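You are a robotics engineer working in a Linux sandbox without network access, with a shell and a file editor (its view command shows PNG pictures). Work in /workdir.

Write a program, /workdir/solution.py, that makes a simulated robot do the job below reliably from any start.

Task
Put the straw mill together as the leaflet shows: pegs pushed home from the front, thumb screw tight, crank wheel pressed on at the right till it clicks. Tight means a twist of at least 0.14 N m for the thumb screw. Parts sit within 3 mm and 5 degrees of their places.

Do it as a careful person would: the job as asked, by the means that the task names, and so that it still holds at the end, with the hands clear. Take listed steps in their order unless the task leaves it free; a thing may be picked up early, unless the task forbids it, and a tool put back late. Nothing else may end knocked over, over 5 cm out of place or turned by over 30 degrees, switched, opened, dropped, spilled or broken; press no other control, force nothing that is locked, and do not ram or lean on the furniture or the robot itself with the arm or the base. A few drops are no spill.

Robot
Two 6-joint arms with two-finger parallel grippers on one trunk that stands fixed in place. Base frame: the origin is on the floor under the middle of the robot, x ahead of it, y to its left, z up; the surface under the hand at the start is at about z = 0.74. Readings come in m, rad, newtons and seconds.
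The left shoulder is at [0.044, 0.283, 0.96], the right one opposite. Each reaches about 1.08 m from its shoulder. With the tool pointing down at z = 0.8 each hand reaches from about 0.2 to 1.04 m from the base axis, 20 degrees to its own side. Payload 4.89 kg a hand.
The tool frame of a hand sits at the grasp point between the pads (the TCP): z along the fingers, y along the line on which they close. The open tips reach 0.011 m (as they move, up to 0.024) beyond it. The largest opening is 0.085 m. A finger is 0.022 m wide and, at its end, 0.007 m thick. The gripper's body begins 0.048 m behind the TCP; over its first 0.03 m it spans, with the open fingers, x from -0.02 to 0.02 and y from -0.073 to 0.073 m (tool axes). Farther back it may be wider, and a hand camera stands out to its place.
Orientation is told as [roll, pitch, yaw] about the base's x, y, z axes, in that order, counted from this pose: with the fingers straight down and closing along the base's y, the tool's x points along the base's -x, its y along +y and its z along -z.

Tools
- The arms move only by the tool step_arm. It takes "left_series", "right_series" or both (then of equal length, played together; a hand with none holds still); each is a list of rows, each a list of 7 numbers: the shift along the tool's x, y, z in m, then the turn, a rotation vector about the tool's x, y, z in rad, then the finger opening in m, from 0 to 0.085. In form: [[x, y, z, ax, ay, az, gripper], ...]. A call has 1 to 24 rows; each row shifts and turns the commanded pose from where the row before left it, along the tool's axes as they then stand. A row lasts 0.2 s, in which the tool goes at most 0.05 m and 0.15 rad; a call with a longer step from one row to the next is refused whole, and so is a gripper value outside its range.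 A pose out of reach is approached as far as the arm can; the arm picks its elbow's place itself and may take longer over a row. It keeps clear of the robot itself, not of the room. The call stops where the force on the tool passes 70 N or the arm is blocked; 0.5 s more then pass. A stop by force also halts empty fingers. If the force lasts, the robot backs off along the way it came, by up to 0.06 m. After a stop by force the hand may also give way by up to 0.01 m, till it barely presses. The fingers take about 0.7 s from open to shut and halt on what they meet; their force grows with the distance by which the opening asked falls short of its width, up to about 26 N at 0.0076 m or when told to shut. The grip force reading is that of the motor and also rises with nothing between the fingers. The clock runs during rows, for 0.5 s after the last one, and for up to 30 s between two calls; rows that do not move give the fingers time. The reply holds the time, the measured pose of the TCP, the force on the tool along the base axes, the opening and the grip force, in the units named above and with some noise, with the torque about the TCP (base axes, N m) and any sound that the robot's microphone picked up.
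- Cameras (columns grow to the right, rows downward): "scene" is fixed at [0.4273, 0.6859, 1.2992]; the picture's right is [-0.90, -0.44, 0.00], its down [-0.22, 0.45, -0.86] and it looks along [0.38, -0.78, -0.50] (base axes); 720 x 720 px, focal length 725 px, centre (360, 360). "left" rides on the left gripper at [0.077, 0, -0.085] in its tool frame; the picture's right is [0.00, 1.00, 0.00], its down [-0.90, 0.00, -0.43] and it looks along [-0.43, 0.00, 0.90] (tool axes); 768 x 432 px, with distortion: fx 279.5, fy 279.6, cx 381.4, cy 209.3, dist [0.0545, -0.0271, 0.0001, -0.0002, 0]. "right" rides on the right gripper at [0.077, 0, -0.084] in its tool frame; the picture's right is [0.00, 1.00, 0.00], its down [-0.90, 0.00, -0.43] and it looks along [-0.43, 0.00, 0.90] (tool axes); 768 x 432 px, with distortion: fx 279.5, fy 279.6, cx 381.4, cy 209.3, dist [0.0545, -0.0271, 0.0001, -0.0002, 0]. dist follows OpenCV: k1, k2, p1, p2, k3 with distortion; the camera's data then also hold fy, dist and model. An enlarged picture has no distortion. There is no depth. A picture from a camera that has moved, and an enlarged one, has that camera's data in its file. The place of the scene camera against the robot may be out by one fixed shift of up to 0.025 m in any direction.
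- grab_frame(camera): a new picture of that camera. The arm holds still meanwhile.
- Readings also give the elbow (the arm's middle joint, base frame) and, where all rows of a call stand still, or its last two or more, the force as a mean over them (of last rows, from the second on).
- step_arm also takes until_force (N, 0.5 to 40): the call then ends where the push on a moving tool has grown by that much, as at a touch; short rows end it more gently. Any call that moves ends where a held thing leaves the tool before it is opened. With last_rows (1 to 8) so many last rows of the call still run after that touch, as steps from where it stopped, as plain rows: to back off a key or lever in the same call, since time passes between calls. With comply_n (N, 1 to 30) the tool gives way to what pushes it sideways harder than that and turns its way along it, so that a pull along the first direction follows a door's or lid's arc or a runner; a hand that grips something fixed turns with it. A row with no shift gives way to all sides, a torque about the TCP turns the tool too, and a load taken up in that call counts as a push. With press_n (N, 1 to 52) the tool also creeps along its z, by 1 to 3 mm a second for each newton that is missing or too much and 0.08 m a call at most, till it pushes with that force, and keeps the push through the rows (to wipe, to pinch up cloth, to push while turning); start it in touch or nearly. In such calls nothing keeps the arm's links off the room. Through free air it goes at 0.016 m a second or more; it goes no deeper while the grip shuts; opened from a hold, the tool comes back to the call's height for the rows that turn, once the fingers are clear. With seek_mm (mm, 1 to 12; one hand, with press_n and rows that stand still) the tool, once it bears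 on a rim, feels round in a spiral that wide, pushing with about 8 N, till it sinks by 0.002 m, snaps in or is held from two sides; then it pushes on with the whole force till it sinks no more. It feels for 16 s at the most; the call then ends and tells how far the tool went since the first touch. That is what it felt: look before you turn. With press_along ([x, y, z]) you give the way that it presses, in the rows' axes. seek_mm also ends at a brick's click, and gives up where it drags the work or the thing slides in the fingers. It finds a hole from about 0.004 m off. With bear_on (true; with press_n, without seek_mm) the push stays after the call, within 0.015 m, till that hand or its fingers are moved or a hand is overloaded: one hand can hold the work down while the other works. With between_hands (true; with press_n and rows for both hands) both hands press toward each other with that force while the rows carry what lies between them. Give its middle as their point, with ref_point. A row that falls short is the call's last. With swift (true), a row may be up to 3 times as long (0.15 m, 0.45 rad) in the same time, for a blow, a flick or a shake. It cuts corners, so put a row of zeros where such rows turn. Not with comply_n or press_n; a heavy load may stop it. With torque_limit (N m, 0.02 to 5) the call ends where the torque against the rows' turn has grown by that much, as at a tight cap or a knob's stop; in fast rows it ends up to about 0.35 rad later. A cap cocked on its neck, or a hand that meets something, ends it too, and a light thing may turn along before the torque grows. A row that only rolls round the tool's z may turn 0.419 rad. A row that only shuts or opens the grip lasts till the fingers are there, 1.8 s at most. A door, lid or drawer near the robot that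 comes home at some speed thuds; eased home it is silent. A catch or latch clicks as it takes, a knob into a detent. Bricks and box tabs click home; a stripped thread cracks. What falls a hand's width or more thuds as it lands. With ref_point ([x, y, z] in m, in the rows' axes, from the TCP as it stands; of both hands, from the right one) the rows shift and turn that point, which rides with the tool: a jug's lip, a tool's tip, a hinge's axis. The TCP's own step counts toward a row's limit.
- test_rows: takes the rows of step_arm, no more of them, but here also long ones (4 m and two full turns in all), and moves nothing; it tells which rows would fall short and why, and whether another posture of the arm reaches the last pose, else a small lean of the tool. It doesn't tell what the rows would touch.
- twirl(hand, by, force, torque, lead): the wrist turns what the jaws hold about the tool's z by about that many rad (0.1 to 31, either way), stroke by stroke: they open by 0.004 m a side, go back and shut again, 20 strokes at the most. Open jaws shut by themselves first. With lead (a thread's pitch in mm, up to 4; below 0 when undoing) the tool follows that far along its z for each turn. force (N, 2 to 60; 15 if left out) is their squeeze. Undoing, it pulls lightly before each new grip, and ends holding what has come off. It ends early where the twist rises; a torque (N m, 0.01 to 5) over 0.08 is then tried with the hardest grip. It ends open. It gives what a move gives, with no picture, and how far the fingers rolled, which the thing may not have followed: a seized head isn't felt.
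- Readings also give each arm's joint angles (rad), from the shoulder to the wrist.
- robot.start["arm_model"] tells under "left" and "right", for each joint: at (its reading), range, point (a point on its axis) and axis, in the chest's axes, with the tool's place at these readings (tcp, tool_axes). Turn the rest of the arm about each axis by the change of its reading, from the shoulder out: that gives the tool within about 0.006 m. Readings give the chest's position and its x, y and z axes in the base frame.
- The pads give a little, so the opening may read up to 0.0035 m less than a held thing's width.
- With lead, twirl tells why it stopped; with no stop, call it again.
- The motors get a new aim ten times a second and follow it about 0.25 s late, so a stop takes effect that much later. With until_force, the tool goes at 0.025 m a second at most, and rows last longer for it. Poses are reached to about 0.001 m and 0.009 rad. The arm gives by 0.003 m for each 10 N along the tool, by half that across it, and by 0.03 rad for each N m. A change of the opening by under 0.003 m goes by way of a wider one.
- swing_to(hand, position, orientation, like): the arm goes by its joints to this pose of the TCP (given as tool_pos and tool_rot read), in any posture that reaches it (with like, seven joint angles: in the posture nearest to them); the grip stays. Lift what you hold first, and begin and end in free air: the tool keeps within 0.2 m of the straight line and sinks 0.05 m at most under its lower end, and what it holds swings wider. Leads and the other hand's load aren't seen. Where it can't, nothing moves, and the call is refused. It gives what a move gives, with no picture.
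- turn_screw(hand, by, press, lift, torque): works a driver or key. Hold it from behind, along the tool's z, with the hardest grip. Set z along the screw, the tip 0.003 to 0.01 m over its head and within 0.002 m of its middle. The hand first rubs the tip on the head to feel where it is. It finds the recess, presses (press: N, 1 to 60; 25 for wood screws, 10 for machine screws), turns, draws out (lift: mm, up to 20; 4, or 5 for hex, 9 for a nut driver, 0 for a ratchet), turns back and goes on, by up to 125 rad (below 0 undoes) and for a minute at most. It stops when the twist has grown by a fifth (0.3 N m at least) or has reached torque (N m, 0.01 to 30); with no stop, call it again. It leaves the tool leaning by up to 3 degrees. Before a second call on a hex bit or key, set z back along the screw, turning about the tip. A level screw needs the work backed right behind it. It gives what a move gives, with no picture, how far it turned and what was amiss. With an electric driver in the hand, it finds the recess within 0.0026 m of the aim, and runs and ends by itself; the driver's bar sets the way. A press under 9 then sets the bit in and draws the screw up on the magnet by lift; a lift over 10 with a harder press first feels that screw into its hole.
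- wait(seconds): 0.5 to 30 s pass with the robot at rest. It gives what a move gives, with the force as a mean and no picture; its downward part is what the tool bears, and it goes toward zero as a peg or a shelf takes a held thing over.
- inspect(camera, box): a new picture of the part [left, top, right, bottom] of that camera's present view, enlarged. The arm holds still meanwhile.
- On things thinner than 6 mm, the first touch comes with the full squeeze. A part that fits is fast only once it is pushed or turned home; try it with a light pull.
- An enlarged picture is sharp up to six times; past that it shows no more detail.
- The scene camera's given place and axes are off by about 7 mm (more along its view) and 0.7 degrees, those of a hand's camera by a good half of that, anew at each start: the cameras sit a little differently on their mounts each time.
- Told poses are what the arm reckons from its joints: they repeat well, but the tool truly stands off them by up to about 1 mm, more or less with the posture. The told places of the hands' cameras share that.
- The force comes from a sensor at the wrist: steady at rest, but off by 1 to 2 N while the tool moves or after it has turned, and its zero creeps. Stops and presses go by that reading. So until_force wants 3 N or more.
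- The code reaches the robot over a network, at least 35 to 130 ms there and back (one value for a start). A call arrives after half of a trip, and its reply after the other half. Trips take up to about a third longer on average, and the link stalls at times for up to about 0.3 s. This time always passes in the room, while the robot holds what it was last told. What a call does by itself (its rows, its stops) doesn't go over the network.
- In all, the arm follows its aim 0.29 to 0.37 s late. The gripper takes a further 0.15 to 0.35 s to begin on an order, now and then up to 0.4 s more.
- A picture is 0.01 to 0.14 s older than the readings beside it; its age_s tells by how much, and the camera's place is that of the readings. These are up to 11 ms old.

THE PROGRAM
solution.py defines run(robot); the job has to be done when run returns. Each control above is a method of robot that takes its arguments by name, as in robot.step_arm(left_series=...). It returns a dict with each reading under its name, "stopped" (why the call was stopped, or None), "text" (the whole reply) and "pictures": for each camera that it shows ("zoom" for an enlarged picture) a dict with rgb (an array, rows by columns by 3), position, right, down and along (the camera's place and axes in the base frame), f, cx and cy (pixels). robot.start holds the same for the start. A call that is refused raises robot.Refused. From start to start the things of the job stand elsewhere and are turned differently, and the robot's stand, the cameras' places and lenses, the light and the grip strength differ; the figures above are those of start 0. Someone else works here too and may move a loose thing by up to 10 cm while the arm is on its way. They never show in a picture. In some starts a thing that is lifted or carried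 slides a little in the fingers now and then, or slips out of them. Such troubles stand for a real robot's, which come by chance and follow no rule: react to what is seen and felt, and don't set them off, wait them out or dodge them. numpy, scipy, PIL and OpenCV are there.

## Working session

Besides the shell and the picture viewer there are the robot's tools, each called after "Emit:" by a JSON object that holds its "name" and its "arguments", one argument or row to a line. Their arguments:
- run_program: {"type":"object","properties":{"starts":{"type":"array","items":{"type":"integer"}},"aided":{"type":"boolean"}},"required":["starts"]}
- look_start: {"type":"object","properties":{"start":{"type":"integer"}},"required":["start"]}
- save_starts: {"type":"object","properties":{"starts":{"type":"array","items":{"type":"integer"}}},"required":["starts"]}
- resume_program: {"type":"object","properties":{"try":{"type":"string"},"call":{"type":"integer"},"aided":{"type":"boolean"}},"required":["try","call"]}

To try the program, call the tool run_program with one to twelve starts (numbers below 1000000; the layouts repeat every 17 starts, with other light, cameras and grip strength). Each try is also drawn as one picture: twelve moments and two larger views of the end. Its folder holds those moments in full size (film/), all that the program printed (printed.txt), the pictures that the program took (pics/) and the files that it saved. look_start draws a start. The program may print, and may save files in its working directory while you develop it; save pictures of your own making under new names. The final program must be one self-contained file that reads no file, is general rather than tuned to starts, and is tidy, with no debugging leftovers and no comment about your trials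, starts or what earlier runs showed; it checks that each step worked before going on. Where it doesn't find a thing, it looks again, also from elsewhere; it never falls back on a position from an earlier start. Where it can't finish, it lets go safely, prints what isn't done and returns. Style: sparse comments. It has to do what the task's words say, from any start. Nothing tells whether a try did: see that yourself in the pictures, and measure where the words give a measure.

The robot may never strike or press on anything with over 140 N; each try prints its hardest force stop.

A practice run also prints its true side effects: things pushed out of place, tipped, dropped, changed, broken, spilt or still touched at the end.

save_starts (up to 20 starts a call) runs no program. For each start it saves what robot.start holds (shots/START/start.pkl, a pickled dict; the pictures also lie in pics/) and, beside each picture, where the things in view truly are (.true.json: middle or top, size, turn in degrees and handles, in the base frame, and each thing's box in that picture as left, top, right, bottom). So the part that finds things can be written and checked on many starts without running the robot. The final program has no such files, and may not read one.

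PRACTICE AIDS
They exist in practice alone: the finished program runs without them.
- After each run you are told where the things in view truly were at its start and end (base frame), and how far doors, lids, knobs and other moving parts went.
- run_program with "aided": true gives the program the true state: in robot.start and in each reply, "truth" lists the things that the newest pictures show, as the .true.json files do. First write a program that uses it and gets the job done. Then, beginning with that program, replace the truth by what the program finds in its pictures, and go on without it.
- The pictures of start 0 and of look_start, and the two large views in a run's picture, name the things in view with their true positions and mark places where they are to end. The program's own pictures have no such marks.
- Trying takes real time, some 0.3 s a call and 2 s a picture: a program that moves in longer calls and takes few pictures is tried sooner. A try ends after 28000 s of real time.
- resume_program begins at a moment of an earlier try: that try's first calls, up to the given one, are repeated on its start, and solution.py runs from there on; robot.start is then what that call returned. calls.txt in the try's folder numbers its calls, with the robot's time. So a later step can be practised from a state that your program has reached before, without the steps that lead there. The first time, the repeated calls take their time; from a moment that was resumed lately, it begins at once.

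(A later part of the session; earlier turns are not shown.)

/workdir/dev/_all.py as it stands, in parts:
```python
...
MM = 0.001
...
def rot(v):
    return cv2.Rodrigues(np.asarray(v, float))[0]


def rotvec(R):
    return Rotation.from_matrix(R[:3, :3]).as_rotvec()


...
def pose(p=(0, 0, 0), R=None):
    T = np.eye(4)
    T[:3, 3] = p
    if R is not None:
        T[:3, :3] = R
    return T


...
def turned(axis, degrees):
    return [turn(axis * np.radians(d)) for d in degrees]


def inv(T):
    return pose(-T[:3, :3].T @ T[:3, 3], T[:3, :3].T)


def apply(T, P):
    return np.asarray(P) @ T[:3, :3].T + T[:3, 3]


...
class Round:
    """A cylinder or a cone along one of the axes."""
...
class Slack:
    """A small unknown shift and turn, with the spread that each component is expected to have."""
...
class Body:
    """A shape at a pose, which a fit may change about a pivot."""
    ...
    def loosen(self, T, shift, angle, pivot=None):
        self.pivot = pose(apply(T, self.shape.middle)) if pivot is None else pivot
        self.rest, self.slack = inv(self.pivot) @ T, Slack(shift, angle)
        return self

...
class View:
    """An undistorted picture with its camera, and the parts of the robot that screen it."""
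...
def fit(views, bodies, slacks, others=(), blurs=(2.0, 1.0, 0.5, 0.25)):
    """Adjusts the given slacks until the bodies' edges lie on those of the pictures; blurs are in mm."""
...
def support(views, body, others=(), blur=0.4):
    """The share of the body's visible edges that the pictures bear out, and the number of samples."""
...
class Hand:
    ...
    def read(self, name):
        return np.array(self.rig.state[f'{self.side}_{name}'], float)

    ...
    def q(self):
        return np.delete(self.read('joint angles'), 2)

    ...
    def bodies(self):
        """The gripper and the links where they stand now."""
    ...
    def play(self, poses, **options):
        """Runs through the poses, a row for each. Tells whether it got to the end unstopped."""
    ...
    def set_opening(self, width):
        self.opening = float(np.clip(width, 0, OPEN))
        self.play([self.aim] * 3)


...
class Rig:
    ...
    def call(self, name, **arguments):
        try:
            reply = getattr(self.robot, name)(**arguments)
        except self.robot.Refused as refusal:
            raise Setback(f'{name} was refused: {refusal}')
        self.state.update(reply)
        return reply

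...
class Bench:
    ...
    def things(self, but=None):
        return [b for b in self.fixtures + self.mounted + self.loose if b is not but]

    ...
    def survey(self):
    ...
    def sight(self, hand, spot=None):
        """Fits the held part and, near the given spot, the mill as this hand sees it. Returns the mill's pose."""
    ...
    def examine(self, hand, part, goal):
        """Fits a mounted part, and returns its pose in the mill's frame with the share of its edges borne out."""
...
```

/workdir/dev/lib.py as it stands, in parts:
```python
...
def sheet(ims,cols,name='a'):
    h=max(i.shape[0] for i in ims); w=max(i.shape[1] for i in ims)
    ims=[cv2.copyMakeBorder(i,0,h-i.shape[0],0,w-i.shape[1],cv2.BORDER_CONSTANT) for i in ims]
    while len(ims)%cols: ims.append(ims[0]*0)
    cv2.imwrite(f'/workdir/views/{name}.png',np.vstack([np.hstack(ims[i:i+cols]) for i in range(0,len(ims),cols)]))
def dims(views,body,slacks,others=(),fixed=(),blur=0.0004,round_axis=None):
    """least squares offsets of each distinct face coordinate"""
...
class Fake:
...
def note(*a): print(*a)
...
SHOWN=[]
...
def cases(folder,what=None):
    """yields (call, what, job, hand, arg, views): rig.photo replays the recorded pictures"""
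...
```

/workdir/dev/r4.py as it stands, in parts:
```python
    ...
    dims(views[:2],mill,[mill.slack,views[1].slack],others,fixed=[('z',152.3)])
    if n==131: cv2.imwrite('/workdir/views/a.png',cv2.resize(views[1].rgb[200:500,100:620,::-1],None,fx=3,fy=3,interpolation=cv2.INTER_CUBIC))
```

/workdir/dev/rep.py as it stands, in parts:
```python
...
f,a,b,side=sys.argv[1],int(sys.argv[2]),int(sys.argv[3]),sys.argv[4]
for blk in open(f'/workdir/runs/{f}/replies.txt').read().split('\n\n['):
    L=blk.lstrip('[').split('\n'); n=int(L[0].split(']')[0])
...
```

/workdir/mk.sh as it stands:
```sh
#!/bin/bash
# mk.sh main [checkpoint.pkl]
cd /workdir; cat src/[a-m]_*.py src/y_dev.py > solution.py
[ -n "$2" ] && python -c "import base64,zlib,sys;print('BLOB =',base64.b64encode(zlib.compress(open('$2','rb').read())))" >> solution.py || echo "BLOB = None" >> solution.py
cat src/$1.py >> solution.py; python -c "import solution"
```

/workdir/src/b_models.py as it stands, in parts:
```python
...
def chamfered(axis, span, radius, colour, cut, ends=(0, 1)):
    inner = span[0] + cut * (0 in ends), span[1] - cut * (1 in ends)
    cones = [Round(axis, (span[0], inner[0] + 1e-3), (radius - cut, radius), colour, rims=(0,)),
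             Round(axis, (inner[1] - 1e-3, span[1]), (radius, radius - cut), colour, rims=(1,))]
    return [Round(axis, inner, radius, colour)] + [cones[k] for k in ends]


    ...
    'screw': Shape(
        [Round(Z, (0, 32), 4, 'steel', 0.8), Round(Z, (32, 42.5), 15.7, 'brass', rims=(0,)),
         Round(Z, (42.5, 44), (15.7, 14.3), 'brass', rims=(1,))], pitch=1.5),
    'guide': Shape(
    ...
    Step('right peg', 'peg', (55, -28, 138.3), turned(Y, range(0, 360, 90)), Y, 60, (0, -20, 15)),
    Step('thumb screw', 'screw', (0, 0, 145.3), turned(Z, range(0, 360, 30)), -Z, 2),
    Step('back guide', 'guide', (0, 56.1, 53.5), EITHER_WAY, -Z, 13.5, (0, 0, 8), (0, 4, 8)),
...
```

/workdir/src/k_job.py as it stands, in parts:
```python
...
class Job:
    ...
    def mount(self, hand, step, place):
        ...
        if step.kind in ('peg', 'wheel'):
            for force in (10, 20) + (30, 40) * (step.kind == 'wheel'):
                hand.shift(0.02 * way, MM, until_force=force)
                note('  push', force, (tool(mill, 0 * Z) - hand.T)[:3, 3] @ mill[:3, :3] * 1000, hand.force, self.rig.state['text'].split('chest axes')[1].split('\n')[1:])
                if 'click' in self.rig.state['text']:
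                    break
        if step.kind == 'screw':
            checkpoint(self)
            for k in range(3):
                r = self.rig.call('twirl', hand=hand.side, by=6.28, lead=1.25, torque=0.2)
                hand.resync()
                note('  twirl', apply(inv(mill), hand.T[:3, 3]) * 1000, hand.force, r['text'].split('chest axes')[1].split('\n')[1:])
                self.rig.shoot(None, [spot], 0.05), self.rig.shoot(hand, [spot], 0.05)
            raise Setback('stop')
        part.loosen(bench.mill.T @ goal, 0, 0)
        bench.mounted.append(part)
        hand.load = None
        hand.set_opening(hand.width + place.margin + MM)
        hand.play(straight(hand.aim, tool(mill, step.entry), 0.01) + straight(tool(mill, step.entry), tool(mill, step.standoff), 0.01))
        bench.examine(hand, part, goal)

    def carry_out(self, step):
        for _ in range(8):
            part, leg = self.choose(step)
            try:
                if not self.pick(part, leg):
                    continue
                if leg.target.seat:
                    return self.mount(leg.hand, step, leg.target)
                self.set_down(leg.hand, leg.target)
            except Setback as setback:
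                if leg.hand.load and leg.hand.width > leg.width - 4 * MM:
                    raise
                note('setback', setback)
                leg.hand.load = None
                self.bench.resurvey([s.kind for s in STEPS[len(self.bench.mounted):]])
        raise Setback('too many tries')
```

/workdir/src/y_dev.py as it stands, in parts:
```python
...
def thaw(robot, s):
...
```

```bash
cd /workdir && for s in 0 5 3; do echo == $s; tail -n +15 runs/013_start$s/log.txt | grep -v "at part\|closed\|reloc\|found\|aim\|sight" | cut -c1-330; done
```

```text
== 0
[44] plan pale roller left 1.82 seat 0.00 [-14.   -1.7  16.3]
[61]   wiggled 3.68 True [-0.6  0.1 -2.2] [ 2. -8. -1.]
[63]   in [ 0.1 -0.1 -0.7] [-1.3  6.4 -3.4] [-0.4  0.7  0.7] True
[67]   examine pale roller (0.93 186) (1.00 118) [-0.2 -0.5 51.6] [ 2.6 -0.2 -0.2]
[67] plan dark roller left 0.99 seat 0.00 [-7.   5.1 15.5]
[85]   wiggled 4.13 True [ 0.4  0.2 -1.7] [-2.  5. -1.]
[87]   in [-0.2 -0.2 -1. ] [-4.4  0.7  0.3] [-0.5  0.3 -1.3] True
[91]   examine dark roller (0.95 174) (0.99 117) [ 0.2  0.7 91.4] [ 2.  -0.2 -0.1]
[91] plan saddle left 2.22 seat 0.00 [-3.3  0.  43.3]
[107]   wiggled 3.86 True [ 0.1  0.4 -2.1] [-5.  2. -1.]
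[108]   in [ 0.1  0.1 -0.7] [-3.7 -1.   2.4] [ 0.  -0.2 -1.7] True
[112]   examine saddle (0.99 200) (0.95 153) [-0.4  0.7 97.4] [0.9 0.2 0.1]
[112] plan bridge right 1.15 seat 0.00 [-12.9   0.   28. ]
[129]   wiggled 0.00 True [-1.4 -0.2  8.1] [-5. -2.  4.]
[130]   in [ -0.7  -1.2 -22.9] [-4.4 -7.6 -1.2] [-0.7  0.1  1.3] True
[135]   wiggled 4.09 True [-0.8 -0.4 -0.9] [  6. -11.  -5.]
[136]   in [-0.4  0.2 -0.1] [0.9 1.2 1.8] [-0.6  1.1  6.2] False
[140]   examine bridge (0.99 228) (1.00 250) [  0.5  -0.1 129.4] [ 0.2 -0.1 -0.2]
[140] plan left peg right 0.60 seat 0.00 [ -0.  -17.   17.7]
[156]   wiggled 3.89 True [0.  0.4 0.4] [-1. -2.  1.]
[157]   in [ 0.   0.6 -0.2] [5.8 3.3 2.7] [-1.2 -0.3 -0.2] True
[158]   push 10 [ 0.1  0.5 -0.1] [-1.2 -0.1 -1. ] ["stopped in row 5 (right hand): the force on the tool changed by as much as was asked; the commanded pose now lies on the row's line, as far along as the tool got"]
[159]   push 20 [0.2 0.2 0.2] [-1.2  0.1  0.3] ["stopped in row 9 (right hand): the force on the tool changed by as much as was asked; the commanded pose now lies on the row's line, as far along as the tool got"]
[163]   examine peg (0.99 96) (0.87 116) [-55.2 -28.3 137.5] [ 1.4 -0.5  0.3]
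[163] plan right peg right 0.60 seat 0.00 [ -0.  -17.   17.7]
[172] setback the right arm was stopped on its way: stopped in row 8 (right hand): the held thing left the tool; the commanded pose is now the measured one
[189] plan right peg right 1.12 seat 0.00 [ -0.  -20.   17.7]
[206]   wiggled 4.03 True [-0.4  0.3  0. ] [-3. -5.  0.]
[207]   in [-0.3  0.6 -0.3] [ 1.2 -2.8 -4. ] [-0.6  0.1  0.1] True
[208]   push 10 [-0.1  0.5 -0.4] [-1.  -0.4 -0.1] ["stopped in row 5 (right hand): the force on the tool changed by as much as was asked; the commanded pose now lies on the row's line, as far along as the tool got"]
[209]   push 20 [0.1 0.2 0. ] [-1.5 -0.5  0. ] ["stopped in row 9 (right hand): the force on the tool changed by as much as was asked; the commanded pose now lies on the row's line, as far along as the tool got"]
[213]   examine peg (1.00 97) (0.88 117) [ 55.4 -28.3 137.7] [1.4 2.  0.6]
[213] plan thumb screw right 0.02 seat 0.00 [-0.8  1.3 55.3]
[230]   wiggled 4.44 True [-0.4 -0.4 -0.7] [ 7. -6. -3.]
[231]   in [ 0.1 -0.3  3.6] [ 1.3  4.  -0. ] [ 0.2  0.4 -0.7] False
[232]   twirl [  4.2   0.3 196.6] [-2.8  0.4 -1.9] ['fingers rolled: 6.283', 'strokes: 3']
[235]   twirl [  5.9   1.2 200. ] [-0.1  0.7  0.9] ['fingers rolled: 0.646', 'strokes: 1', 'stopped: the grip shut on nothing']
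[238]   twirl [  6.2   1.5 200. ] [ 0.5  0.3 -0.5] ['fingers rolled: 0.0', 'strokes: 0', 'stopped: the jaws are shut, and hold nothing']
[240] setback stop
== 5
[44] plan pale roller right 1.36 seat 0.00 [ 2.  -1.7 16.1]
[61]   wiggled 4.23 True [-0.3 -0.7 -2.4] [11. -4. -1.]
[63]   in [ 0.5 -0.4 -0.6] [ 0.1 -0.2 -0. ] [0.5 0.6 0. ] True
[67]   examine pale roller (0.93 207) (1.00 105) [-0.2  0.5 51.7] [ 3.4 -0.  -0.1]
[67] plan dark roller left 0.31 seat 0.00 [-7.   1.7 16.3]
[85]   wiggled 4.53 True [-0.2 -0.1 -2.1] [ 2. -3.  0.]
[87]   in [ 0.4 -0.4 -0.8] [ 0.2 -3.1  5.2] [-1.1 -0.1  0.5] True
[91]   examine dark roller (0.97 163) (0.99 129) [-0.2 -0.4 91.4] [-1.8 -0.1 -0.2]
[91] plan saddle right 1.24 seat 0.00 [ 0.   0.  41.8]
[108]   wiggled 4.27 True [ 0.2 -0.2 -2.7] [3. 3. 0.]
[109]   in [  0.4  -0.5 -38.5] [ 3.1 -3.2 -3.6] [ 0.   0.3 -1.4] True
[113]   in [ 0.5 -0.4 -0.4] [ 4.7 -3.9 -2.6] [-1.2  0.  -0.5] True
[117]   examine saddle (0.98 237) (0.94 142) [-0.1  0.2 97.3] [-1.3 -0.  -0.2]
[117] plan bridge right 0.15 seat 0.00 [ 0.   0.  25.8]
[135]   wiggled 4.37 True [-0.3 -1.5 -1.6] [  2. -10.  -1.]
[136]   in [ 0.3  0.2 -0. ] [1.5 1.7 0.2] [0.2 0.1 1.1] True
[140]   examine bridge (0.98 209) (0.99 242) [ -0.4  -0.3 129.2] [-0.2 -0.  -0.1]
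[140] plan left peg right 0.60 seat 0.00 [ -0.  -17.   17.7]
[156]   wiggled 3.13 True [-0.4  0.8  0. ] [-9. -6. -1.]
[157]   in [ 0.3 -0.1 -0.3] [ 4.9 -0.7 -0.2] [-0.4  0.4 -0.1] True
[158]   push 10 [ 0.3 -0.1 -0.3] [-1.4 -0.3 -0.4] ["stopped in row 5 (right hand): the force on the tool changed by as much as was asked; the commanded pose now lies on the row's line, as far along as the tool got"]
[159]   push 20 [ 0.4 -0.4 -0.2] [-0.8  0.3 -0.3] ["stopped in row 8 (right hand): the force on the tool changed by as much as was asked; the commanded pose now lies on the row's line, as far along as the tool got"]
[163]   examine peg (0.96 102) (0.94 120) [-54.1 -28.3 137.2] [ 0.1  7.5 -1.5]
[163] plan right peg right 0.60 seat 0.00 [ -0.  -17.   17.7]
[181]   wiggled 4.40 True [ 0.   0.  -1.1] [0. 2. 0.]
[182]   in [-0.1 -0.3 -0.1] [ 3.8  3.2 -0.1] [-0.4  0.3  0.6] True
[183]   push 10 [-0.1 -0.3 -0.1] [-1.4 -0.6 -0.1] ["stopped in row 5 (right hand): the force on the tool changed by as much as was asked; the commanded pose now lies on the row's line, as far along as the tool got"]
[184]   push 20 [ 0.1 -0.4 -0. ] [-1.   0.2 -0.6] ["stopped in row 8 (right hand): the force on the tool changed by as much as was asked; the commanded pose now lies on the row's line, as far along as the tool got"]
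[188]   examine peg (0.99 96) (0.97 114) [ 55.2 -28.2 137.4] [ 0.9  1.1 -0.2]
[188] plan thumb screw right 0.02 seat 0.00 [ 1.3  0.8 55.3]
[205]   wiggled 4.09 True [-0.5  0.1 -0.5] [-1. -6. -1.]
[206]   in [ 0.1 -0.1  3.3] [ 3.4  3.4 -4.7] [-0.4 -0.2 -1.2] False
[207]   twirl [  3.9   3.4 198.9] [ 0.8 -2.5  3.1] ['fingers rolled: 4.538', 'strokes: 2', 'stopped: the grip shut on nothing']
[210]   twirl [  3.9   3.4 198.9] [ 1.2 -2.6  3.5] ['fingers rolled: 0.0', 'strokes: 0', 'stopped: the jaws are shut, and hold nothing']
[213]   twirl [  3.9   3.4 198.9] [ 1.5 -2.9  3.3] ['fingers rolled: 0.0', 'strokes: 0', 'stopped: the jaws are shut, and hold nothing']
[215] setback stop
== 3
[44] plan pale roller right 3.74 seat 0.00 [14.  -6.6 14.9]
[61]   wiggled 4.56 True [-0.2  0.5 -2.3] [-10.  -3.  -1.]
[63]   in [-0.4 -0.4 -1. ] [ 0.4  0.8 -3.3] [ 0.1  0.5 -1.2] True
[67]   examine pale roller (0.93 214) (0.99 130) [ 0.4 -0.1 51.7] [-0.   0.1 -0.1]
[67] plan dark roller left 0.83 seat 0.00 [ 9.   1.7 16.1]
[84]   wiggled 4.15 True [ 1.5  0.1 -2.4] [ 0. 18. -4.]
[86]   in [ 0.1  0.5 -0.7] [-5.4  1.6 -3.5] [-0.3  0.2  3.1] False
[90]   examine dark roller (0.97 116) (1.00 138) [-0.1  0.7 91.3] [1.4 0.1 0.3]
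[90] plan saddle right 1.86 seat 0.00 [-9.2  0.  44.4]
[107]   wiggled 4.28 True [-1.  -0.3 -2.4] [  2. -13.  -3.]
[108]   in [ 0.1  0.4 -0.6] [-0.4  0.7  2.4] [ 1.2  0.4 -2.1] True
[112]   examine saddle (0.99 242) (0.97 160) [ 0.9 -0.2 97.7] [ 0.9 -0.1  0. ]
[112] plan bridge right 3.46 seat 0.00 [27.6  0.  27.6]
[129]   wiggled 3.66 True [0.2 0.2 0.2] [-6.  3.  2.]
[130]   in [-0.5  0.2  0.3] [ 2.1  1.4 -0.6] [-0.5  0.5  1.7] True
[134]   examine bridge (0.98 161) (0.97 242) [  0.4  -0.4 129.3] [-0.5  0.1  0.2]
[134] plan left peg right 0.60 seat 0.00 [ -0.  -17.   17.7]
[150]   wiggled 3.64 True [ 0.8  0.5 -0.2] [-7. 15.  0.]
[151]   in [-0.1  0.1 -0.2] [-2.6 -1.1 -2. ] [-1.5  0.5 -0.8] True
[152]   push 10 [ 0.  -0.  -0.3] [-0.8  0.3  0.7] ["stopped in row 5 (right hand): the force on the tool changed by as much as was asked; the commanded pose now lies on the row's line, as far along as the tool got"]
[153]   push 20 [ 0.3 -0.4  0.2] [-3.5  0.8 -0.5] ["stopped in row 8 (right hand): the force on the tool changed by as much as was asked; the commanded pose now lies on the row's line, as far along as the tool got"]
[157]   examine peg (0.00 0) (0.96 112) [-54.7 -28.1 137.4] [ 0.7 -0.9  0.5]
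[157] plan right peg right 4.09 [ 730.4 -288.7  749. ] None [ -0.  -14.   17.7]
[169]   down [ 0.  -0.2  0.3] [-0.1 -0.5  0.8]
[171] plan right peg right 0.60 seat 0.00 [ -0.  -17.   17.7]
[188]   wiggled 4.22 True [ 0.  -0.2 -0.5] [ 4. -1.  0.]
[189]   in [-0.3  0.1 -0.2] [-4.6 -4.1  4.1] [-1.2 -0.1 -0.3] True
[190]   push 10 [-0.2 -0.  -0.2] [-0.2 -0.3  0. ] ["stopped in row 5 (right hand): the force on the tool changed by as much as was asked; the commanded pose now lies on the row's line, as far along as the tool got"]
[191]   push 20 [-0.1 -0.6  0.7] [-1.2 -0.5 -0.5] ["stopped in row 9 (right hand): the force on the tool changed by as much as was asked; the commanded pose now lies on the row's line, as far along as the tool got"]
[195]   examine peg (0.00 0) (0.91 120) [ 55.1 -28.3 137.2] [ 1.5 -0.6 -0.1]
[195] plan thumb screw right 0.07 seat 0.00 [-1.5 -2.6 55.1]
[211]   wiggled 4.15 True [-0.7 -0.4 -0.5] [ 5. -9. -2.]
[212]   in [ 0.1 -0.5  3.4] [ 2.  -2.5  1.4] [-0.2  0.  -0.5] False
[213]   twirl [  8.9  -5.  194.9] [2.2 0.6 2.3] ['fingers rolled: 6.283', 'strokes: 3']
[216]   twirl [  9.1  -6.5 200. ] [1.6 0.9 1.8] ['fingers rolled: 2.635', 'strokes: 2', 'stopped: the grip shut on nothing']
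[219]   twirl [  9.1  -6.5 200. ] [1.8 1.4 1.7] ['fingers rolled: 0.0', 'strokes: 0', 'stopped: the jaws are shut, and hold nothing']
[221] setback stop
```

```bash
cd /workdir && ls runs/013_start5/*.pkl runs/013_start0/*.pkl runs/013_start3/*.pkl| tr '\n' ' '; cat > dev/pic.py <<'E'
"""pic.py folder cols width call...: the program's pictures by call number"""
import sys,pickle,cv2,numpy as np,re
f,cols,w=sys.argv[1],int(sys.argv[2]),int(sys.argv[3])
pics=pickle.load(open(f'/workdir/runs/{f}/survey.pkl','rb'))[1]
calls=[int(m) for m in re.findall(r'^\[(\d+)\] inspect',open(f'/workdir/runs/{f}/replies.txt').read(),re.M)]
ims=[]
for n in map(int,sys.argv[4:]):
    i=pics[calls.index(n)][1]['rgb'][:,:,::-1]; i=cv2.resize(i,(w,int(i.shape[0]*w/i.shape[1])),interpolation=cv2.INTER_AREA); cv2.putText(i,str(n),(3,14),0,.5,(0,255,255),1); ims.append(i)
while len(ims)%cols: ims.append(ims[-1]*0)
rows=[]
for k in range(0,len(ims),cols):
    h=max(i.shape[0] for i in ims[k:k+cols]); rows.append(np.hstack([cv2.copyMakeBorder(i,0,h-i.shape[0],0,0,0) for i in ims[k:k+cols]]))
cv2.imwrite('/workdir/views/a.png',np.vstack(rows))
E
python dev/pic.py 013_start5 2 700 202 208 201 209
```

```text
runs/013_start0/ck044.pkl runs/013_start0/ck053.pkl runs/013_start0/ck067.pkl runs/013_start0/ck076.pkl runs/013_start0/ck091.pkl runs/013_start0/ck099.pkl runs/013_start0/ck112.pkl runs/013_start0/ck121.pkl runs/013_start0/ck140.pkl runs/013_start0/ck148.pkl runs/013_start0/ck163.pkl runs/013_start0/ck171.pkl runs/013_start0/ck198.pkl runs/013_start0/ck213.pkl runs/013_start0/ck221.pkl runs/013_start0/ck231.pkl runs/013_start0/ck257.pkl runs/013_start0/survey.pkl runs/013_start3/ck044.pkl runs/013_start3/ck053.pkl runs/013_start3/ck067.pkl runs/013_start3/ck076.pkl runs/013_start3/ck090.pkl runs/013_start3/ck099.pkl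 runs/013_start3/ck112.pkl runs/013_start3/ck120.pkl runs/013_start3/ck134.pkl runs/013_start3/ck142.pkl runs/013_start3/ck157.pkl runs/013_start3/ck180.pkl runs/013_start3/ck195.pkl runs/013_start3/ck203.pkl runs/013_start3/ck212.pkl runs/013_start3/ck238.pkl runs/013_start3/survey.pkl runs/013_start5/ck044.pkl runs/013_start5/ck053.pkl runs/013_start5/ck067.pkl runs/013_start5/ck076.pkl runs/013_start5/ck091.pkl runs/013_start5/ck100.pkl runs/013_start5/ck117.pkl runs/013_start5/ck126.pkl runs/013_start5/ck140.pkl runs/013_start5/ck148.pkl runs/013_start5/ck163.pkl runs/013_start5/ck172.pkl runs/013_start5/ck188.pkl runs/013_start5/ck196.pkl runs/013_start5/ck206.pkl runs/013_start5/ck232.pkl runs/013_start5/survey.pkl Traceback (most recent call last):
  File "/workdir/dev/pic.py", line 8, in <module>
    i=pics[calls.index(n)][1]['rgb'][:,:,::-1]; i=cv2.resize(i,(w,int(i.shape[0]*w/i.shape[1])),interpolation=cv2.INTER_AREA); cv2.putText(i,str(n),(3,14),0,.5,(0,255,255),1); ims.append(i)
           ~~~~~~~~~~~^^^
ValueError: 201 is not in list
```

View /workdir/views/a.png

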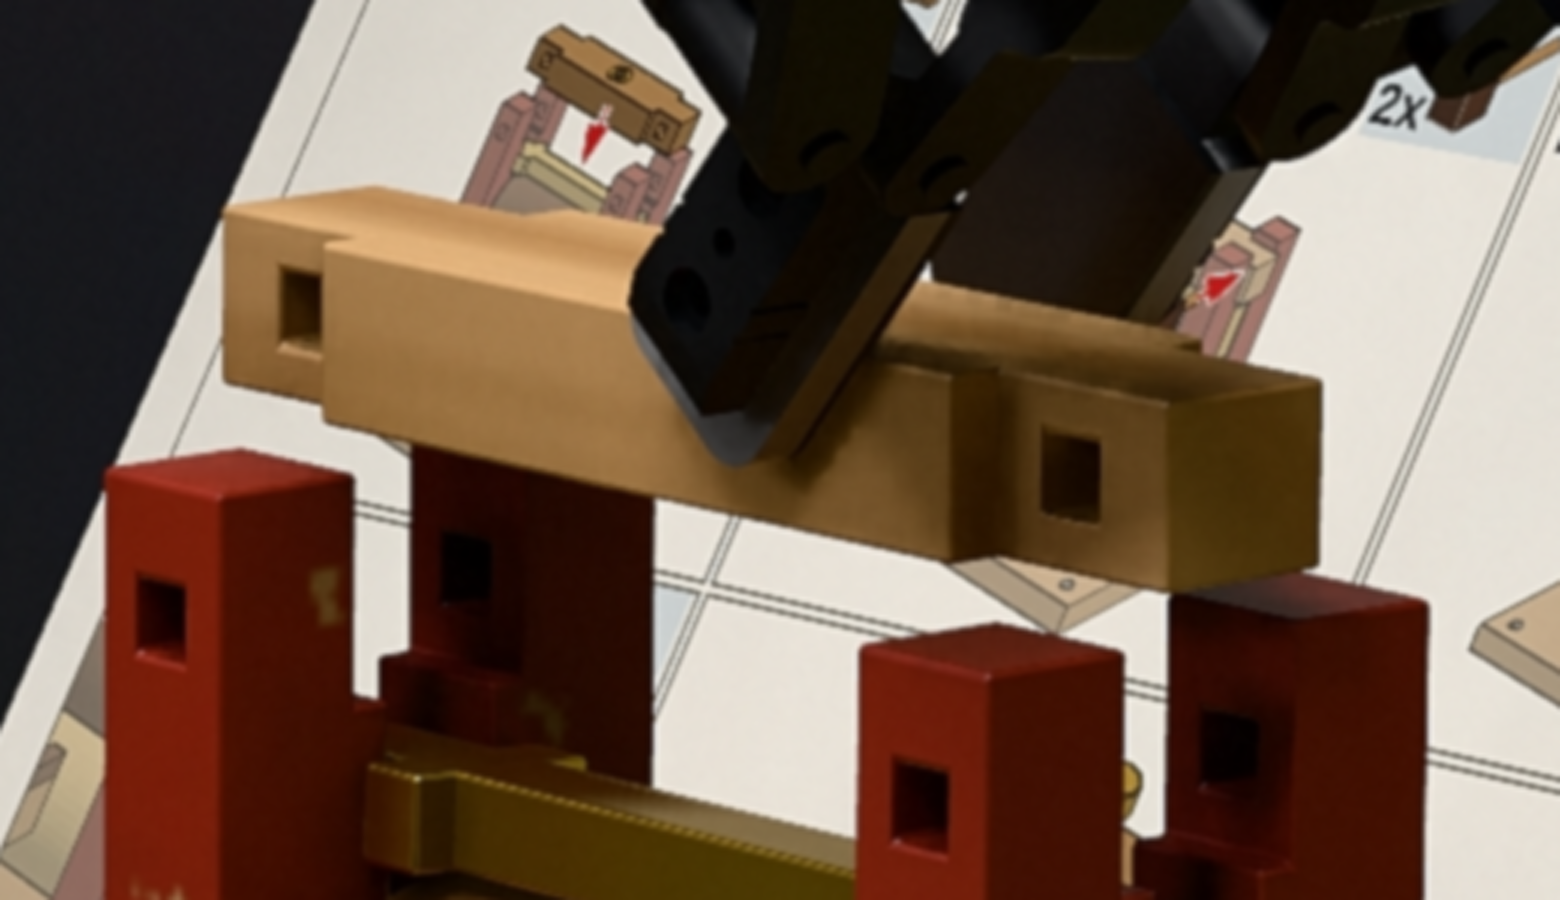

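```bash
cd /workdir && python dev/pic.py 013_start5 2 700 203 208 202 209
```

```text
(no output)
```

View /workdir/views/a.png

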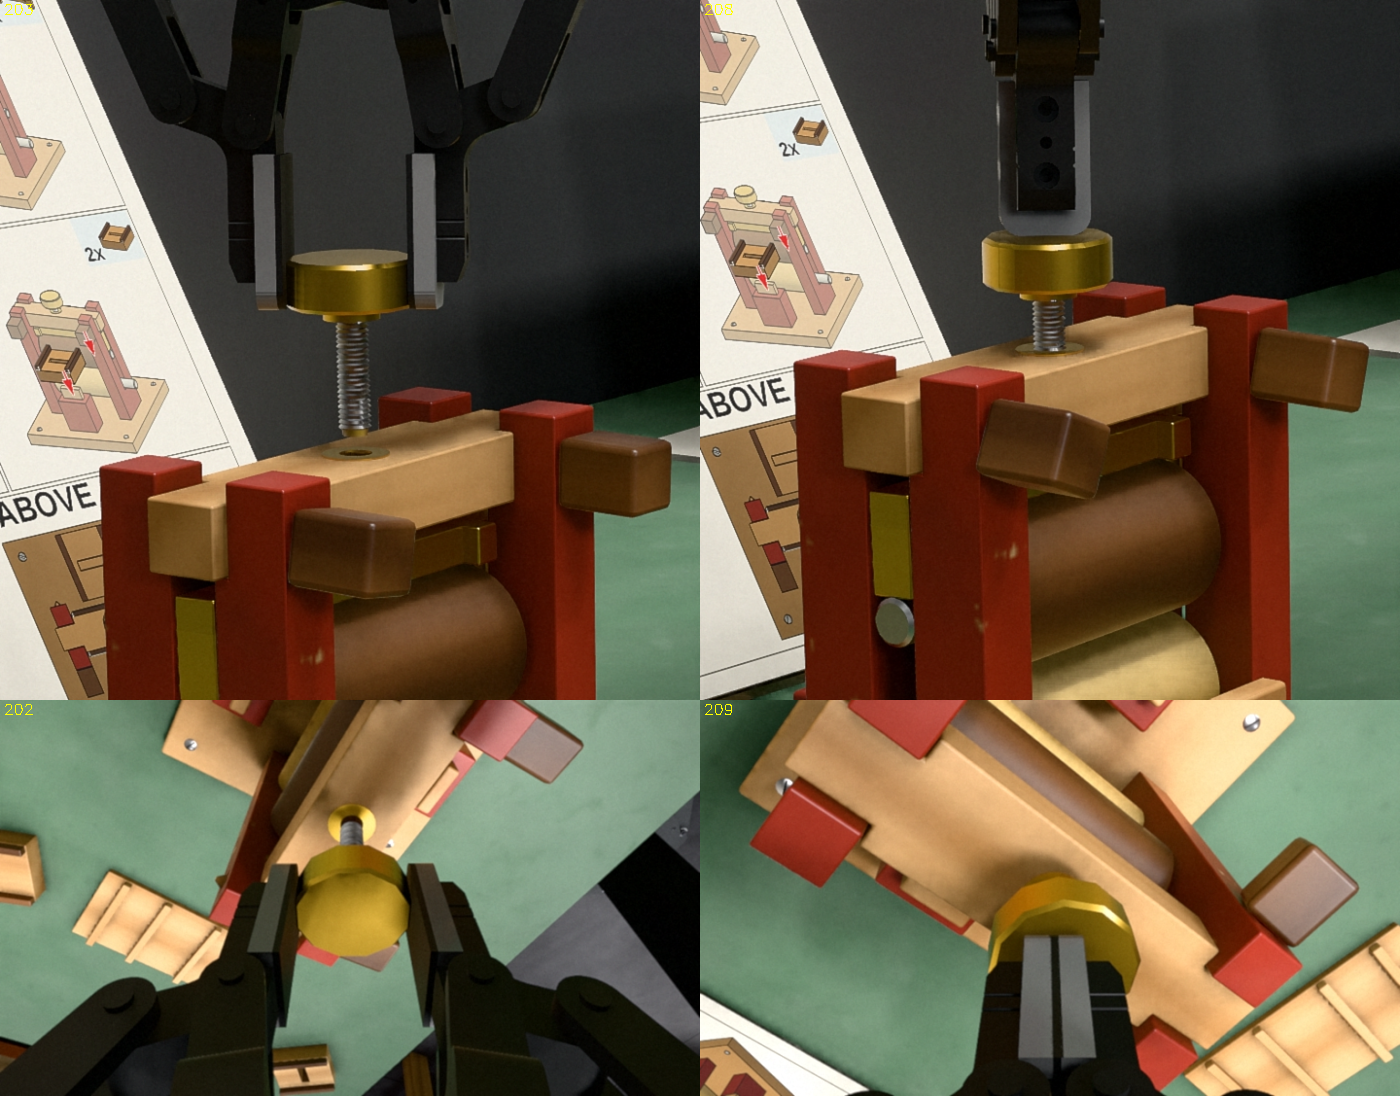

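```bash
cd /workdir/dev && cat > r6.py <<'E'
from lib import *
import re
for f in sys.argv[1:]:
    start,pics,snaps=pickle.load(open(f'/workdir/runs/{f}/survey.pkl','rb'))
    calls=[int(m) for m in re.findall(r'^\[(\d+)\] inspect',open(f'/workdir/runs/{f}/replies.txt').read(),re.M)]
    job=thaw(Fake(None),snaps[-1][4]); rig,b=job.rig,job.bench
    for n,(cam,p,st) in zip(calls,pics):
        if cam!='scene' or n<150: continue
        rig.state=st; v=View(p,rig.mounts[cam],[x for h in rig.hands for x in h.bodies()]); v.slack=Slack(2*MM,.002)
        fit([v],[b.mill],[v.slack],b.things(),(1,.5,.25)); out=[]
        for peg in b.mounted[4:6]:
            T0=peg.T; res=[]
            for A in turned(Y,range(-45,45,15)):
                peg.loosen(T0@A,(.3*MM,2*MM,.3*MM),(.01,.2,.01),T0); fit([v],[peg],[peg.slack],b.things()); res.append((support([v],peg,b.things())[0],peg.T))
            s,T=max(res,key=lambda r:r[0]); peg.loosen(T0,0,0)
            out.append(f'{s:.2f} {(inv(b.mill.T)@T)[:3,3]*1000} roll {np.degrees(rotvec(inv(T0)@T)[1]):.0f}' if s>.7 else '-')
        print(f,n,st['clock'],*out)
E
python r6.py 013_start{0,3,5}; grep -A12 "locking peg" ../shots/0/pics/000_scene.true.json | tr -d ' \n' | cut -c1-300
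```

```text
013_start0 151 322.0 - -
013_start0 154 324.5 - -
013_start0 163 346.5 0.87 [-55.19 -28.24 137.52] roll 1 -
013_start0 201 421.4 0.82 [-55.27 -28.37 137.4 ] roll -0 -
013_start0 204 423.8 0.83 [-55.27 -28.36 137.38] roll -2 -
013_start0 213 445.7 0.86 [-55.2  -28.24 137.54] roll -0 0.88 [ 55.42 -28.37 137.6 ] roll 0
013_start0 225 466.3 0.89 [-55.18 -28.22 137.57] roll 1 0.88 [ 55.44 -28.27 137.64] roll 0
013_start0 228 468.7 0.89 [-55.16 -28.25 137.59] roll 1 0.86 [ 55.44 -28.39 137.64] roll 0
013_start0 233 498.2 0.91 [-55.13 -28.87 137.57] roll -12 0.92 [ 55.42 -28.72 137.59] roll -15
013_start0 236 526.1 0.92 [-55.27 -29.94 137.31] roll -12 0.93 [ 55.22 -29.65 137.17] roll -15
013_start0 239 528.6 0.92 [-55.26 -29.93 137.32] roll -12 0.93 [ 55.23 -29.64 137.18] roll -15
013_start3 157 338.7 0.96 [-54.68 -28.08 137.35] roll -0 -
013_start3 183 383.5 - -
013_start3 186 386.0 0.98 [-54.65 -28.4  137.23] roll 2 -
013_start3 195 407.3 - 0.92 [ 55.14 -28.29 137.24] roll -0
013_start3 206 424.7 0.97 [-54.69 -28.09 137.37] roll -0 0.95 [ 55.1  -28.15 137.37] roll 0
013_start3 209 426.9 0.97 [-54.69 -28.09 137.38] roll 0 0.95 [ 55.1  -28.18 137.38] roll -0
013_start3 214 455.3 0.98 [-54.72 -28.87 137.53] roll -14 0.95 [ 55.1  -28.11 137.37] roll 1
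013_start3 217 486.0 0.97 [-54.69 -30.18 137.34] roll -14 0.95 [ 55.   -30.33 137.49] roll -16
013_start3 220 488.4 0.97 [-54.69 -30.19 137.34] roll -14 0.96 [ 55.   -30.33 137.49] roll -16
013_start5 151 327.6 - -
013_start5 154 330.2 - -
013_start5 163 352.1 0.97 [-54.09 -28.38 137.26] roll 2 -
013_start5 176 377.9 0.90 [-54.17 -28.56 136.93] roll 3 -
013_start5 179 380.4 0.93 [-54.13 -28.5  137.07] roll 5 -
013_start5 188 401.9 0.94 [-54.13 -28.3  137.17] roll 2 0.97 [ 55.22 -28.32 137.3 ] roll 0
013_start5 200 429.6 0.96 [-54.12 -28.31 137.25] roll 1 0.97 [ 55.24 -28.16 137.35] roll -0
013_start5 203 431.9 0.96 [-54.12 -28.36 137.24] roll 1 0.97 [ 55.25 -28.17 137.36] roll 0
013_start5 208 462.4 0.98 [-54.17 -27.75 136.89] roll 15 0.99 [ 55.19 -28.45 137.15] roll 14
013_start5 211 464.9 0.98 [-54.18 -27.76 136.86] roll 15 0.99 [ 55.19 -28.45 137.15] roll 14
013_start5 214 467.4 0.98 [-54.18 -27.8  136.84] roll 14 0.99 [ 55.19 -28.46 137.16] roll 14
{"time_s":0.0,"things":[{"name":"longpaleroller","centre":[0.915,0.178,0.765],"size":[0.04,0.04,0.147],"yaw":81.0,"tilt":90,"foot_top_z":[0.745,0.785],"box":[112,415,220,485]},{"name":"shortdarkroller","centre":[0.995,0.167,0.765],"size":[0.04,0.04,0.128],"yaw":71.0,"tilt":90,"foot_top_z":[0.745,0.7
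```

```bash
cd /workdir && python - <<'E'
s=open('src/b_models.py').read()
s=s.replace("(0, 0, 145.3), turned(Z, range(0, 360, 30)), -Z, 2)","(0, 0, 131.3), turned(Z, range(0, 360, 30)), -Z, 16)")
s=s.replace("""        [Round(Z, (0, 32), 4, 'steel', 0.8), Round(Z, (32, 42.5), 15.7, 'brass', rims=(0,)),
         Round(Z, (42.5, 44), (15.7, 14.3), 'brass', rims=(1,))], pitch=1.5),""","""        [Round(Z, (0, 28), 3.9, 'steel', 0.8), Round(Z, (28, 32), 7, 'brass')]
        + chamfered(Z, (32, 44), 15.7, 'brass', 1.4, (1,)), pitch=1.5),""")
open('src/b_models.py','w').write(s)
s=open('src/k_job.py').read()
old=s[s.index("            for k in range(3):\n                r = self.rig.call('twirl'"):s.index("        part.loosen(bench.mill.T @ goal, 0, 0)")]
s=s.replace(old,"            goal = self.tighten(hand, mill, goal)\n")
s=s.replace("    def carry_out(",'''    def tighten(self, hand, mill, goal):
        part, bench = hand.load, self.bench
        def tail(): return self.rig.state['text'].split('joints allow')[-1].split('\\n')[1:]
        def screwed(T, angle, lead=1.25 * MM):
            return axis @ pose(-Z * lead * angle / (2 * np.pi), rot(-Z * angle)) @ inv(axis) @ T
        axis = pose((hand.T @ inv(hand.grip))[:3, 3])
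        bench.mounted.append(part)
        for k in range(14):
            T, stroke = hand.aim, 2.6 - hand.q[5] * hand.mirror[1] * SIGN
            free = hand.play([screwed(T, a) for a in np.linspace(0, stroke, 24)[1:]], torque_limit=0.1)
            note('  stroke', stroke, free, hand.q[5], apply(inv(mill), hand.T[:3, 3]) * 1000, hand.width * 1000, hand.force, hand.read('moment') * 100, tail())
            if not free:
                for limit in (0.1, 0.15, 0.2, 0.25):
                    T = hand.aim
                    ok = hand.play([screwed(T, a) for a in np.linspace(0, 0.7, 24)[1:]], torque_limit=limit)
                    note('  more', limit, ok, hand.q[5], hand.width * 1000, hand.force, hand.read('moment') * 100, tail())
            hand.set_opening(0.041)
            found, share = bench.examine(hand, part, goal)
            goal = pose(found[2, 3] * Z, goal[:3, :3])
            if not free:
                break
            T = hand.aim
            T = pose(Z * ((mill @ goal @ hand.grip)[2, 3] - T[2, 3])) @ T
            hand.play([screwed(T, a, 0) for a in np.linspace(0, -5.0, 24)[1:]])
            hand.set_opening(0.019)
        bench.mounted.pop()
        return goal

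    def carry_out(''')
open('src/k_job.py','w').write(s)
E
grep -B3 -A3 "right joints allow" runs/013_start5/replies.txt | grep "right_joint\|right joints" | tail -2; cat > dev/r7.py <<'E'
from lib import *
ims=[]
for f in ('013_start3','013_start5','013_start0'):
  for n,w,job,hand,spot,views in cases(f,'sight'):
    if spot is None or hand.load.kind not in('screw',): continue
    part=hand.load; M=job.bench.sight(hand,spot); mill=Body('mill',M); others=job.bench.things(job.bench.mill)+[mill,part]
    part.loosen(part.T,.002,.02)
    dims(views[:2],part,[part.slack],others,round_axis=Z)
  ims+=[cv2.resize(SHOWN[-1][200:520,230:490],None,fx=2,fy=2)]
sheet(ims,3)
E
cd dev; python r7.py
```

```text
right_joint angles: [-0.311, -0.164, 0.0, 1.883, 1.721, 1.569, -0.309]
right joints allow a turn about the tool's z of: [3.316, -2.618]
  sight screw (0.904992345206399, 183) (0.9422075660057933, 157) [ 0.35 -0.09 -0.32] [-2.12  3.36  0.34] mill (0.9746219518671206, 265) (0.9956854103735884, 185) [-0.11  0.31  0.04]
screw r3.9/0->3.67(0.06); r7.0/0->6.87(0.23); r14.3/0->14.61(0.10); r15.7/0->15.64(0.08)
  sight screw (0.9210669413749448, 183) (0.928227078161672, 157) [ 0.3   0.09 -0.21] [ 0.42  3.07 -0.1 ] mill (0.9871644747245368, 232) (0.9951963691694382, 205) [-0.11  0.21 -0.1 ]
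screw r3.9/0->3.72(0.06); r7.0/0->6.77(0.33); r14.3/0->14.54(0.10); r15.7/0->15.60(0.08)
  sight screw (0.8946403556261993, 180) (0.9341966374781289, 169) [-0.23  0.19 -0.42] [-3.64 -3.02  0.3 ] mill (0.952604616735276, 310) (0.993302247285212, 184) [ 0.3  -0.13  0.48]
screw r3.9/0->3.81(0.07); r7.0/0->6.91(0.23); r14.3/0->14.60(0.09); r15.7/0->15.53(0.06)
  sight screw (0.9034153739078794, 185) (0.9314669958999967, 168) [ 0.18 -0.14 -0.35] [-1.03 -2.23  0.11] mill (0.9784036455487792, 301) (0.9982889738738507, 207) [ 0.2  -0.29  0.83]
screw r3.9/0->3.88(0.07); r7.0/0->6.86(0.27); r14.3/0->14.59(0.08); r15.7/0->15.58(0.06)
  sight screw (0.9325574930477487, 182) (0.9219288957372617, 115) [ 0.1   0.35 -0.56] [ 8.04  6.06 -0.72] mill (0.9514170393546707, 310) (0.9854285926625487, 169) [-0.15 -0.48  0.29]
screw r3.9/0->3.84(0.07); r14.3/0->14.59(0.08); r15.7/0->15.67(0.06)
  sight screw (0.9422342680890542, 180) (0.9550604342334982, 114) [-0.02  0.3   0.02] [ 9.95 -4.67 -0.94] mill (0.918562257379983, 307) (0.9901077131091595, 155) [-0.34 -0.17  0.38]
screw r3.9/0->3.89(0.07); r14.3/0->14.63(0.07); r15.7/0->15.70(0.06)
```

View /workdir/views/a.png

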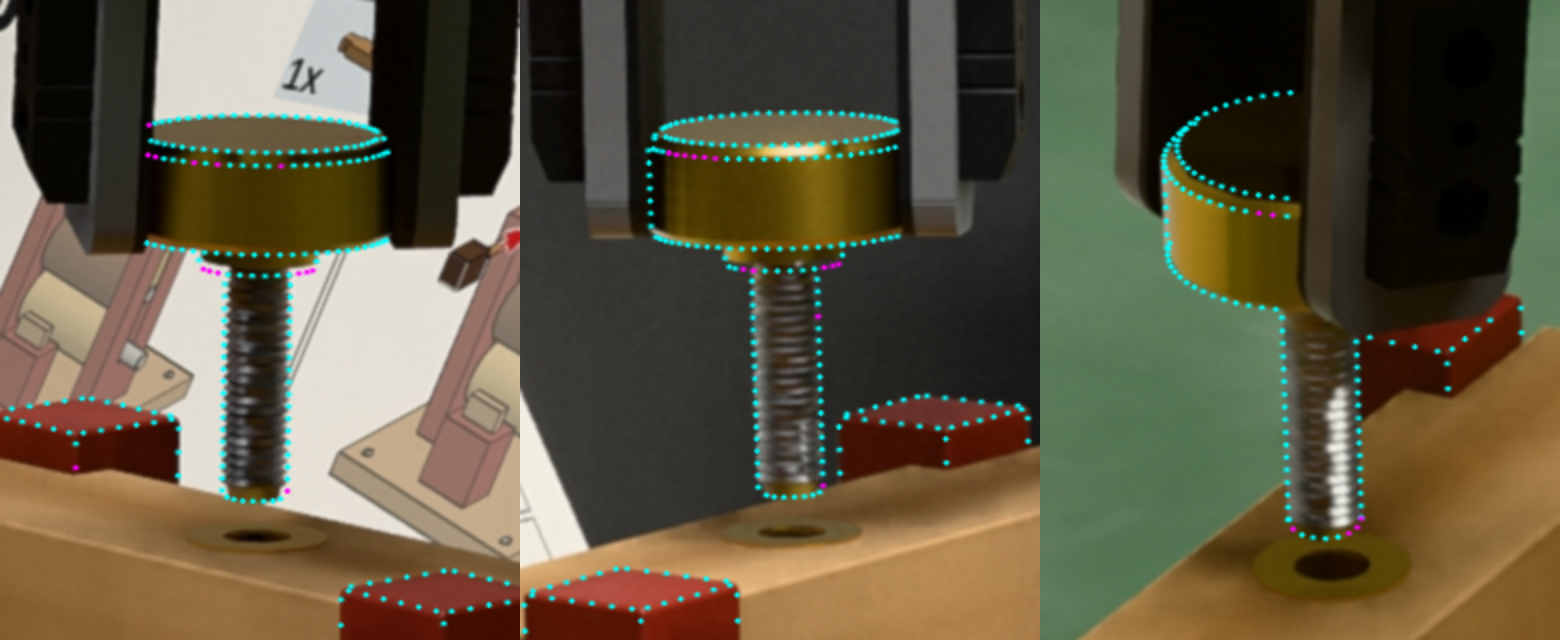

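```bash
cd /workdir && sed -i 's/ \* SIGN//' src/k_job.py && sed -i "s/Round(Z, (0, 28), 3.9, 'steel', 0.8), Round(Z, (28, 32), 7/Round(Z, (0, 29), 3.8, 'steel', 1.2), Round(Z, (29, 32), 7/; s/15.7, 'brass', 1.4/15.7, 'brass', 1.1/" src/b_models.py && ./mk.sh probe5 runs/013_start5/ck196.pkl
```

```text
(no output)
```

Emit:
{"name": "resume_program", "arguments": {
  "try": "013_start5",
  "call": 196
}}

```text
start 5: the program ran to its end; ended at 449 s after 15 calls; force stops 0; side effects: none; picture: runs/014_start5/film.png
truly, at the start (base frame, m): long pale roller middle [0.824, 0.121, 0.765], turned 89.0 degrees; short dark roller middle [0.904, 0.12, 0.765], turned 79.0 degrees; brass saddle middle [0.704, 0.134, 0.753], turned 27.0 degrees; beech bridge middle [0.93, -0.424, 0.749], turned 115.0 degrees; locking peg middle [0.835, -0.288, 0.749], turned 52.0 degrees; straw guide middle [1.01, 0.108, 0.75], turned -71.0 degrees; locking peg middle [0.698, -0.339, 0.749], turned -96.0 degrees; straw guide middle [0.682, 0.232, 0.75], turned 129.0 degrees; thumb screw middle [0.817, -0.416, 0.762], turned 45.0 degrees; crank wheel middle [0.712, -0.408, 0.76], turned -118.0 degrees; screw block middle [0.82, -0.448, 0.752], turned -111.0 degrees
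truly, at the end (base frame, m): long pale roller middle [0.841, -0.139, 0.792], turned -180.0 degrees; short dark roller middle [0.839, -0.13, 0.832], turned 0.0 degrees; brass saddle middle [0.84, -0.13, 0.85], turned -90.0 degrees; beech bridge middle [0.84, -0.129, 0.878], turned -90.0 degrees; locking peg middle [0.83, -0.185, 0.878], turned -90.0 degrees; straw guide middle [1.01, 0.108, 0.75], turned -71.0 degrees; locking peg middle [0.83, -0.075, 0.878], turned -89.0 degrees; straw guide middle [0.682, 0.232, 0.75], turned 129.0 degrees; thumb screw middle [0.84, -0.129, 0.893], turned 53.0 degrees; crank wheel middle [0.712, -0.408, 0.76], turned -118.0 degrees; straw mill leaflet middle [1.14, -0.172, 0.873], turned -94.0 degrees; roller rest middle [0.864, 0.125, 0.745], turned -97.0 degrees; screw block middle [0.82, -0.448, 0.752], turned -111.0 degrees
step_arm was refused: row 1 steps farther than a row can; nothing moved
```

```bash
cd /workdir && cat runs/014_start5/log.txt | cut -c1-250; sed -i 's/np.linspace(0, stroke, 24)/np.linspace(0, stroke, int(stroke \/ 0.14) + 2)/; s/np.linspace(0, -5.0, 24)/np.linspace(0, -5.0, 38)/' src/k_job.py && ./mk.sh probe5 runs/013_start5/ck196.pkl
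```

```text
[200]   sight screw (0.91 180) (0.95 164) [ 0.5  0.6 -0.5] [-2.4 -2.9  0.2] mill (0.94 342) (1.00 183) [ 0.1 -0.4  0.7]
[203]   sight screw (0.93 180) (0.94 170) [-0.1 -0.4 -0.2] [-0.4 -0.8  0. ] mill (0.96 301) (0.99 190) [ 0.3 -0.2  0.8]
[204]   aim [-0.5  0.  -1.6] [ 7.1  1.2 -5.4]
[205]   wiggled 3.94 True [ 0.1  0.2 -0.8] [-2.  3. -3.]
[206]   in [-0.1 -0.5  3.3] [ 7.1  1.2 -5.4] [-0.1 -0.3 -1.1] False
[207]   stroke 4.54 True 2.64 [ -1.1   0.6 195.6] 31.60 [ 4.2 -6.7  9.9] [100.  66. -30.] ['chest position: [-0.0001, 0.0, 0.96]', 'chest axes: [[1.0, 0.0, 0.0], [0.0, 1.0, 0.0], [0.0, 0.0, 1.0]]']
[210]   examine screw (0.32 184) (0.32 65) [ -0.8  -0.6 146.9] [-6.2  0.  -0. ]
[211] SETBACK step_arm was refused: row 1 steps farther than a row can; nothing moved
```

Emit:
{"name": "resume_program", "arguments": {
  "try": "013_start5",
  "call": 196
}}

```text
start 5: the program ran to its end; ended at 750 s after 126 calls; force stops 0; side effects: none; picture: runs/015_start5/film.png
truly, at the start (base frame, m): long pale roller middle [0.824, 0.121, 0.765], turned 89.0 degrees; short dark roller middle [0.904, 0.12, 0.765], turned 79.0 degrees; brass saddle middle [0.704, 0.134, 0.753], turned 27.0 degrees; beech bridge middle [0.93, -0.424, 0.749], turned 115.0 degrees; locking peg middle [0.835, -0.288, 0.749], turned 52.0 degrees; straw guide middle [1.01, 0.108, 0.75], turned -71.0 degrees; locking peg middle [0.698, -0.339, 0.749], turned -96.0 degrees; straw guide middle [0.682, 0.232, 0.75], turned 129.0 degrees; thumb screw middle [0.817, -0.416, 0.762], turned 45.0 degrees; crank wheel middle [0.712, -0.408, 0.76], turned -118.0 degrees; screw block middle [0.82, -0.448, 0.752], turned -111.0 degrees
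truly, at the end (base frame, m): long pale roller middle [0.841, -0.139, 0.792], turned -180.0 degrees; short dark roller middle [0.839, -0.13, 0.832], turned 0.0 degrees; brass saddle middle [0.84, -0.13, 0.85], turned -90.0 degrees; beech bridge middle [0.84, -0.13, 0.878], turned -90.0 degrees; locking peg middle [0.83, -0.185, 0.878], turned -90.0 degrees; straw guide middle [1.01, 0.108, 0.75], turned -71.0 degrees; locking peg middle [0.83, -0.075, 0.878], turned -90.0 degrees; straw guide middle [0.682, 0.232, 0.75], turned 129.0 degrees; thumb screw middle [0.84, -0.13, 0.893], turned 53.0 degrees; crank wheel middle [0.712, -0.408, 0.76], turned -118.0 degrees; straw mill leaflet middle [1.14, -0.172, 0.873], turned -94.0 degrees; roller rest middle [0.864, 0.125, 0.745], turned -97.0 degrees; screw block middle [0.82, -0.448, 0.752], turned -111.0 degrees
no way was found to bring the guide to its place
```

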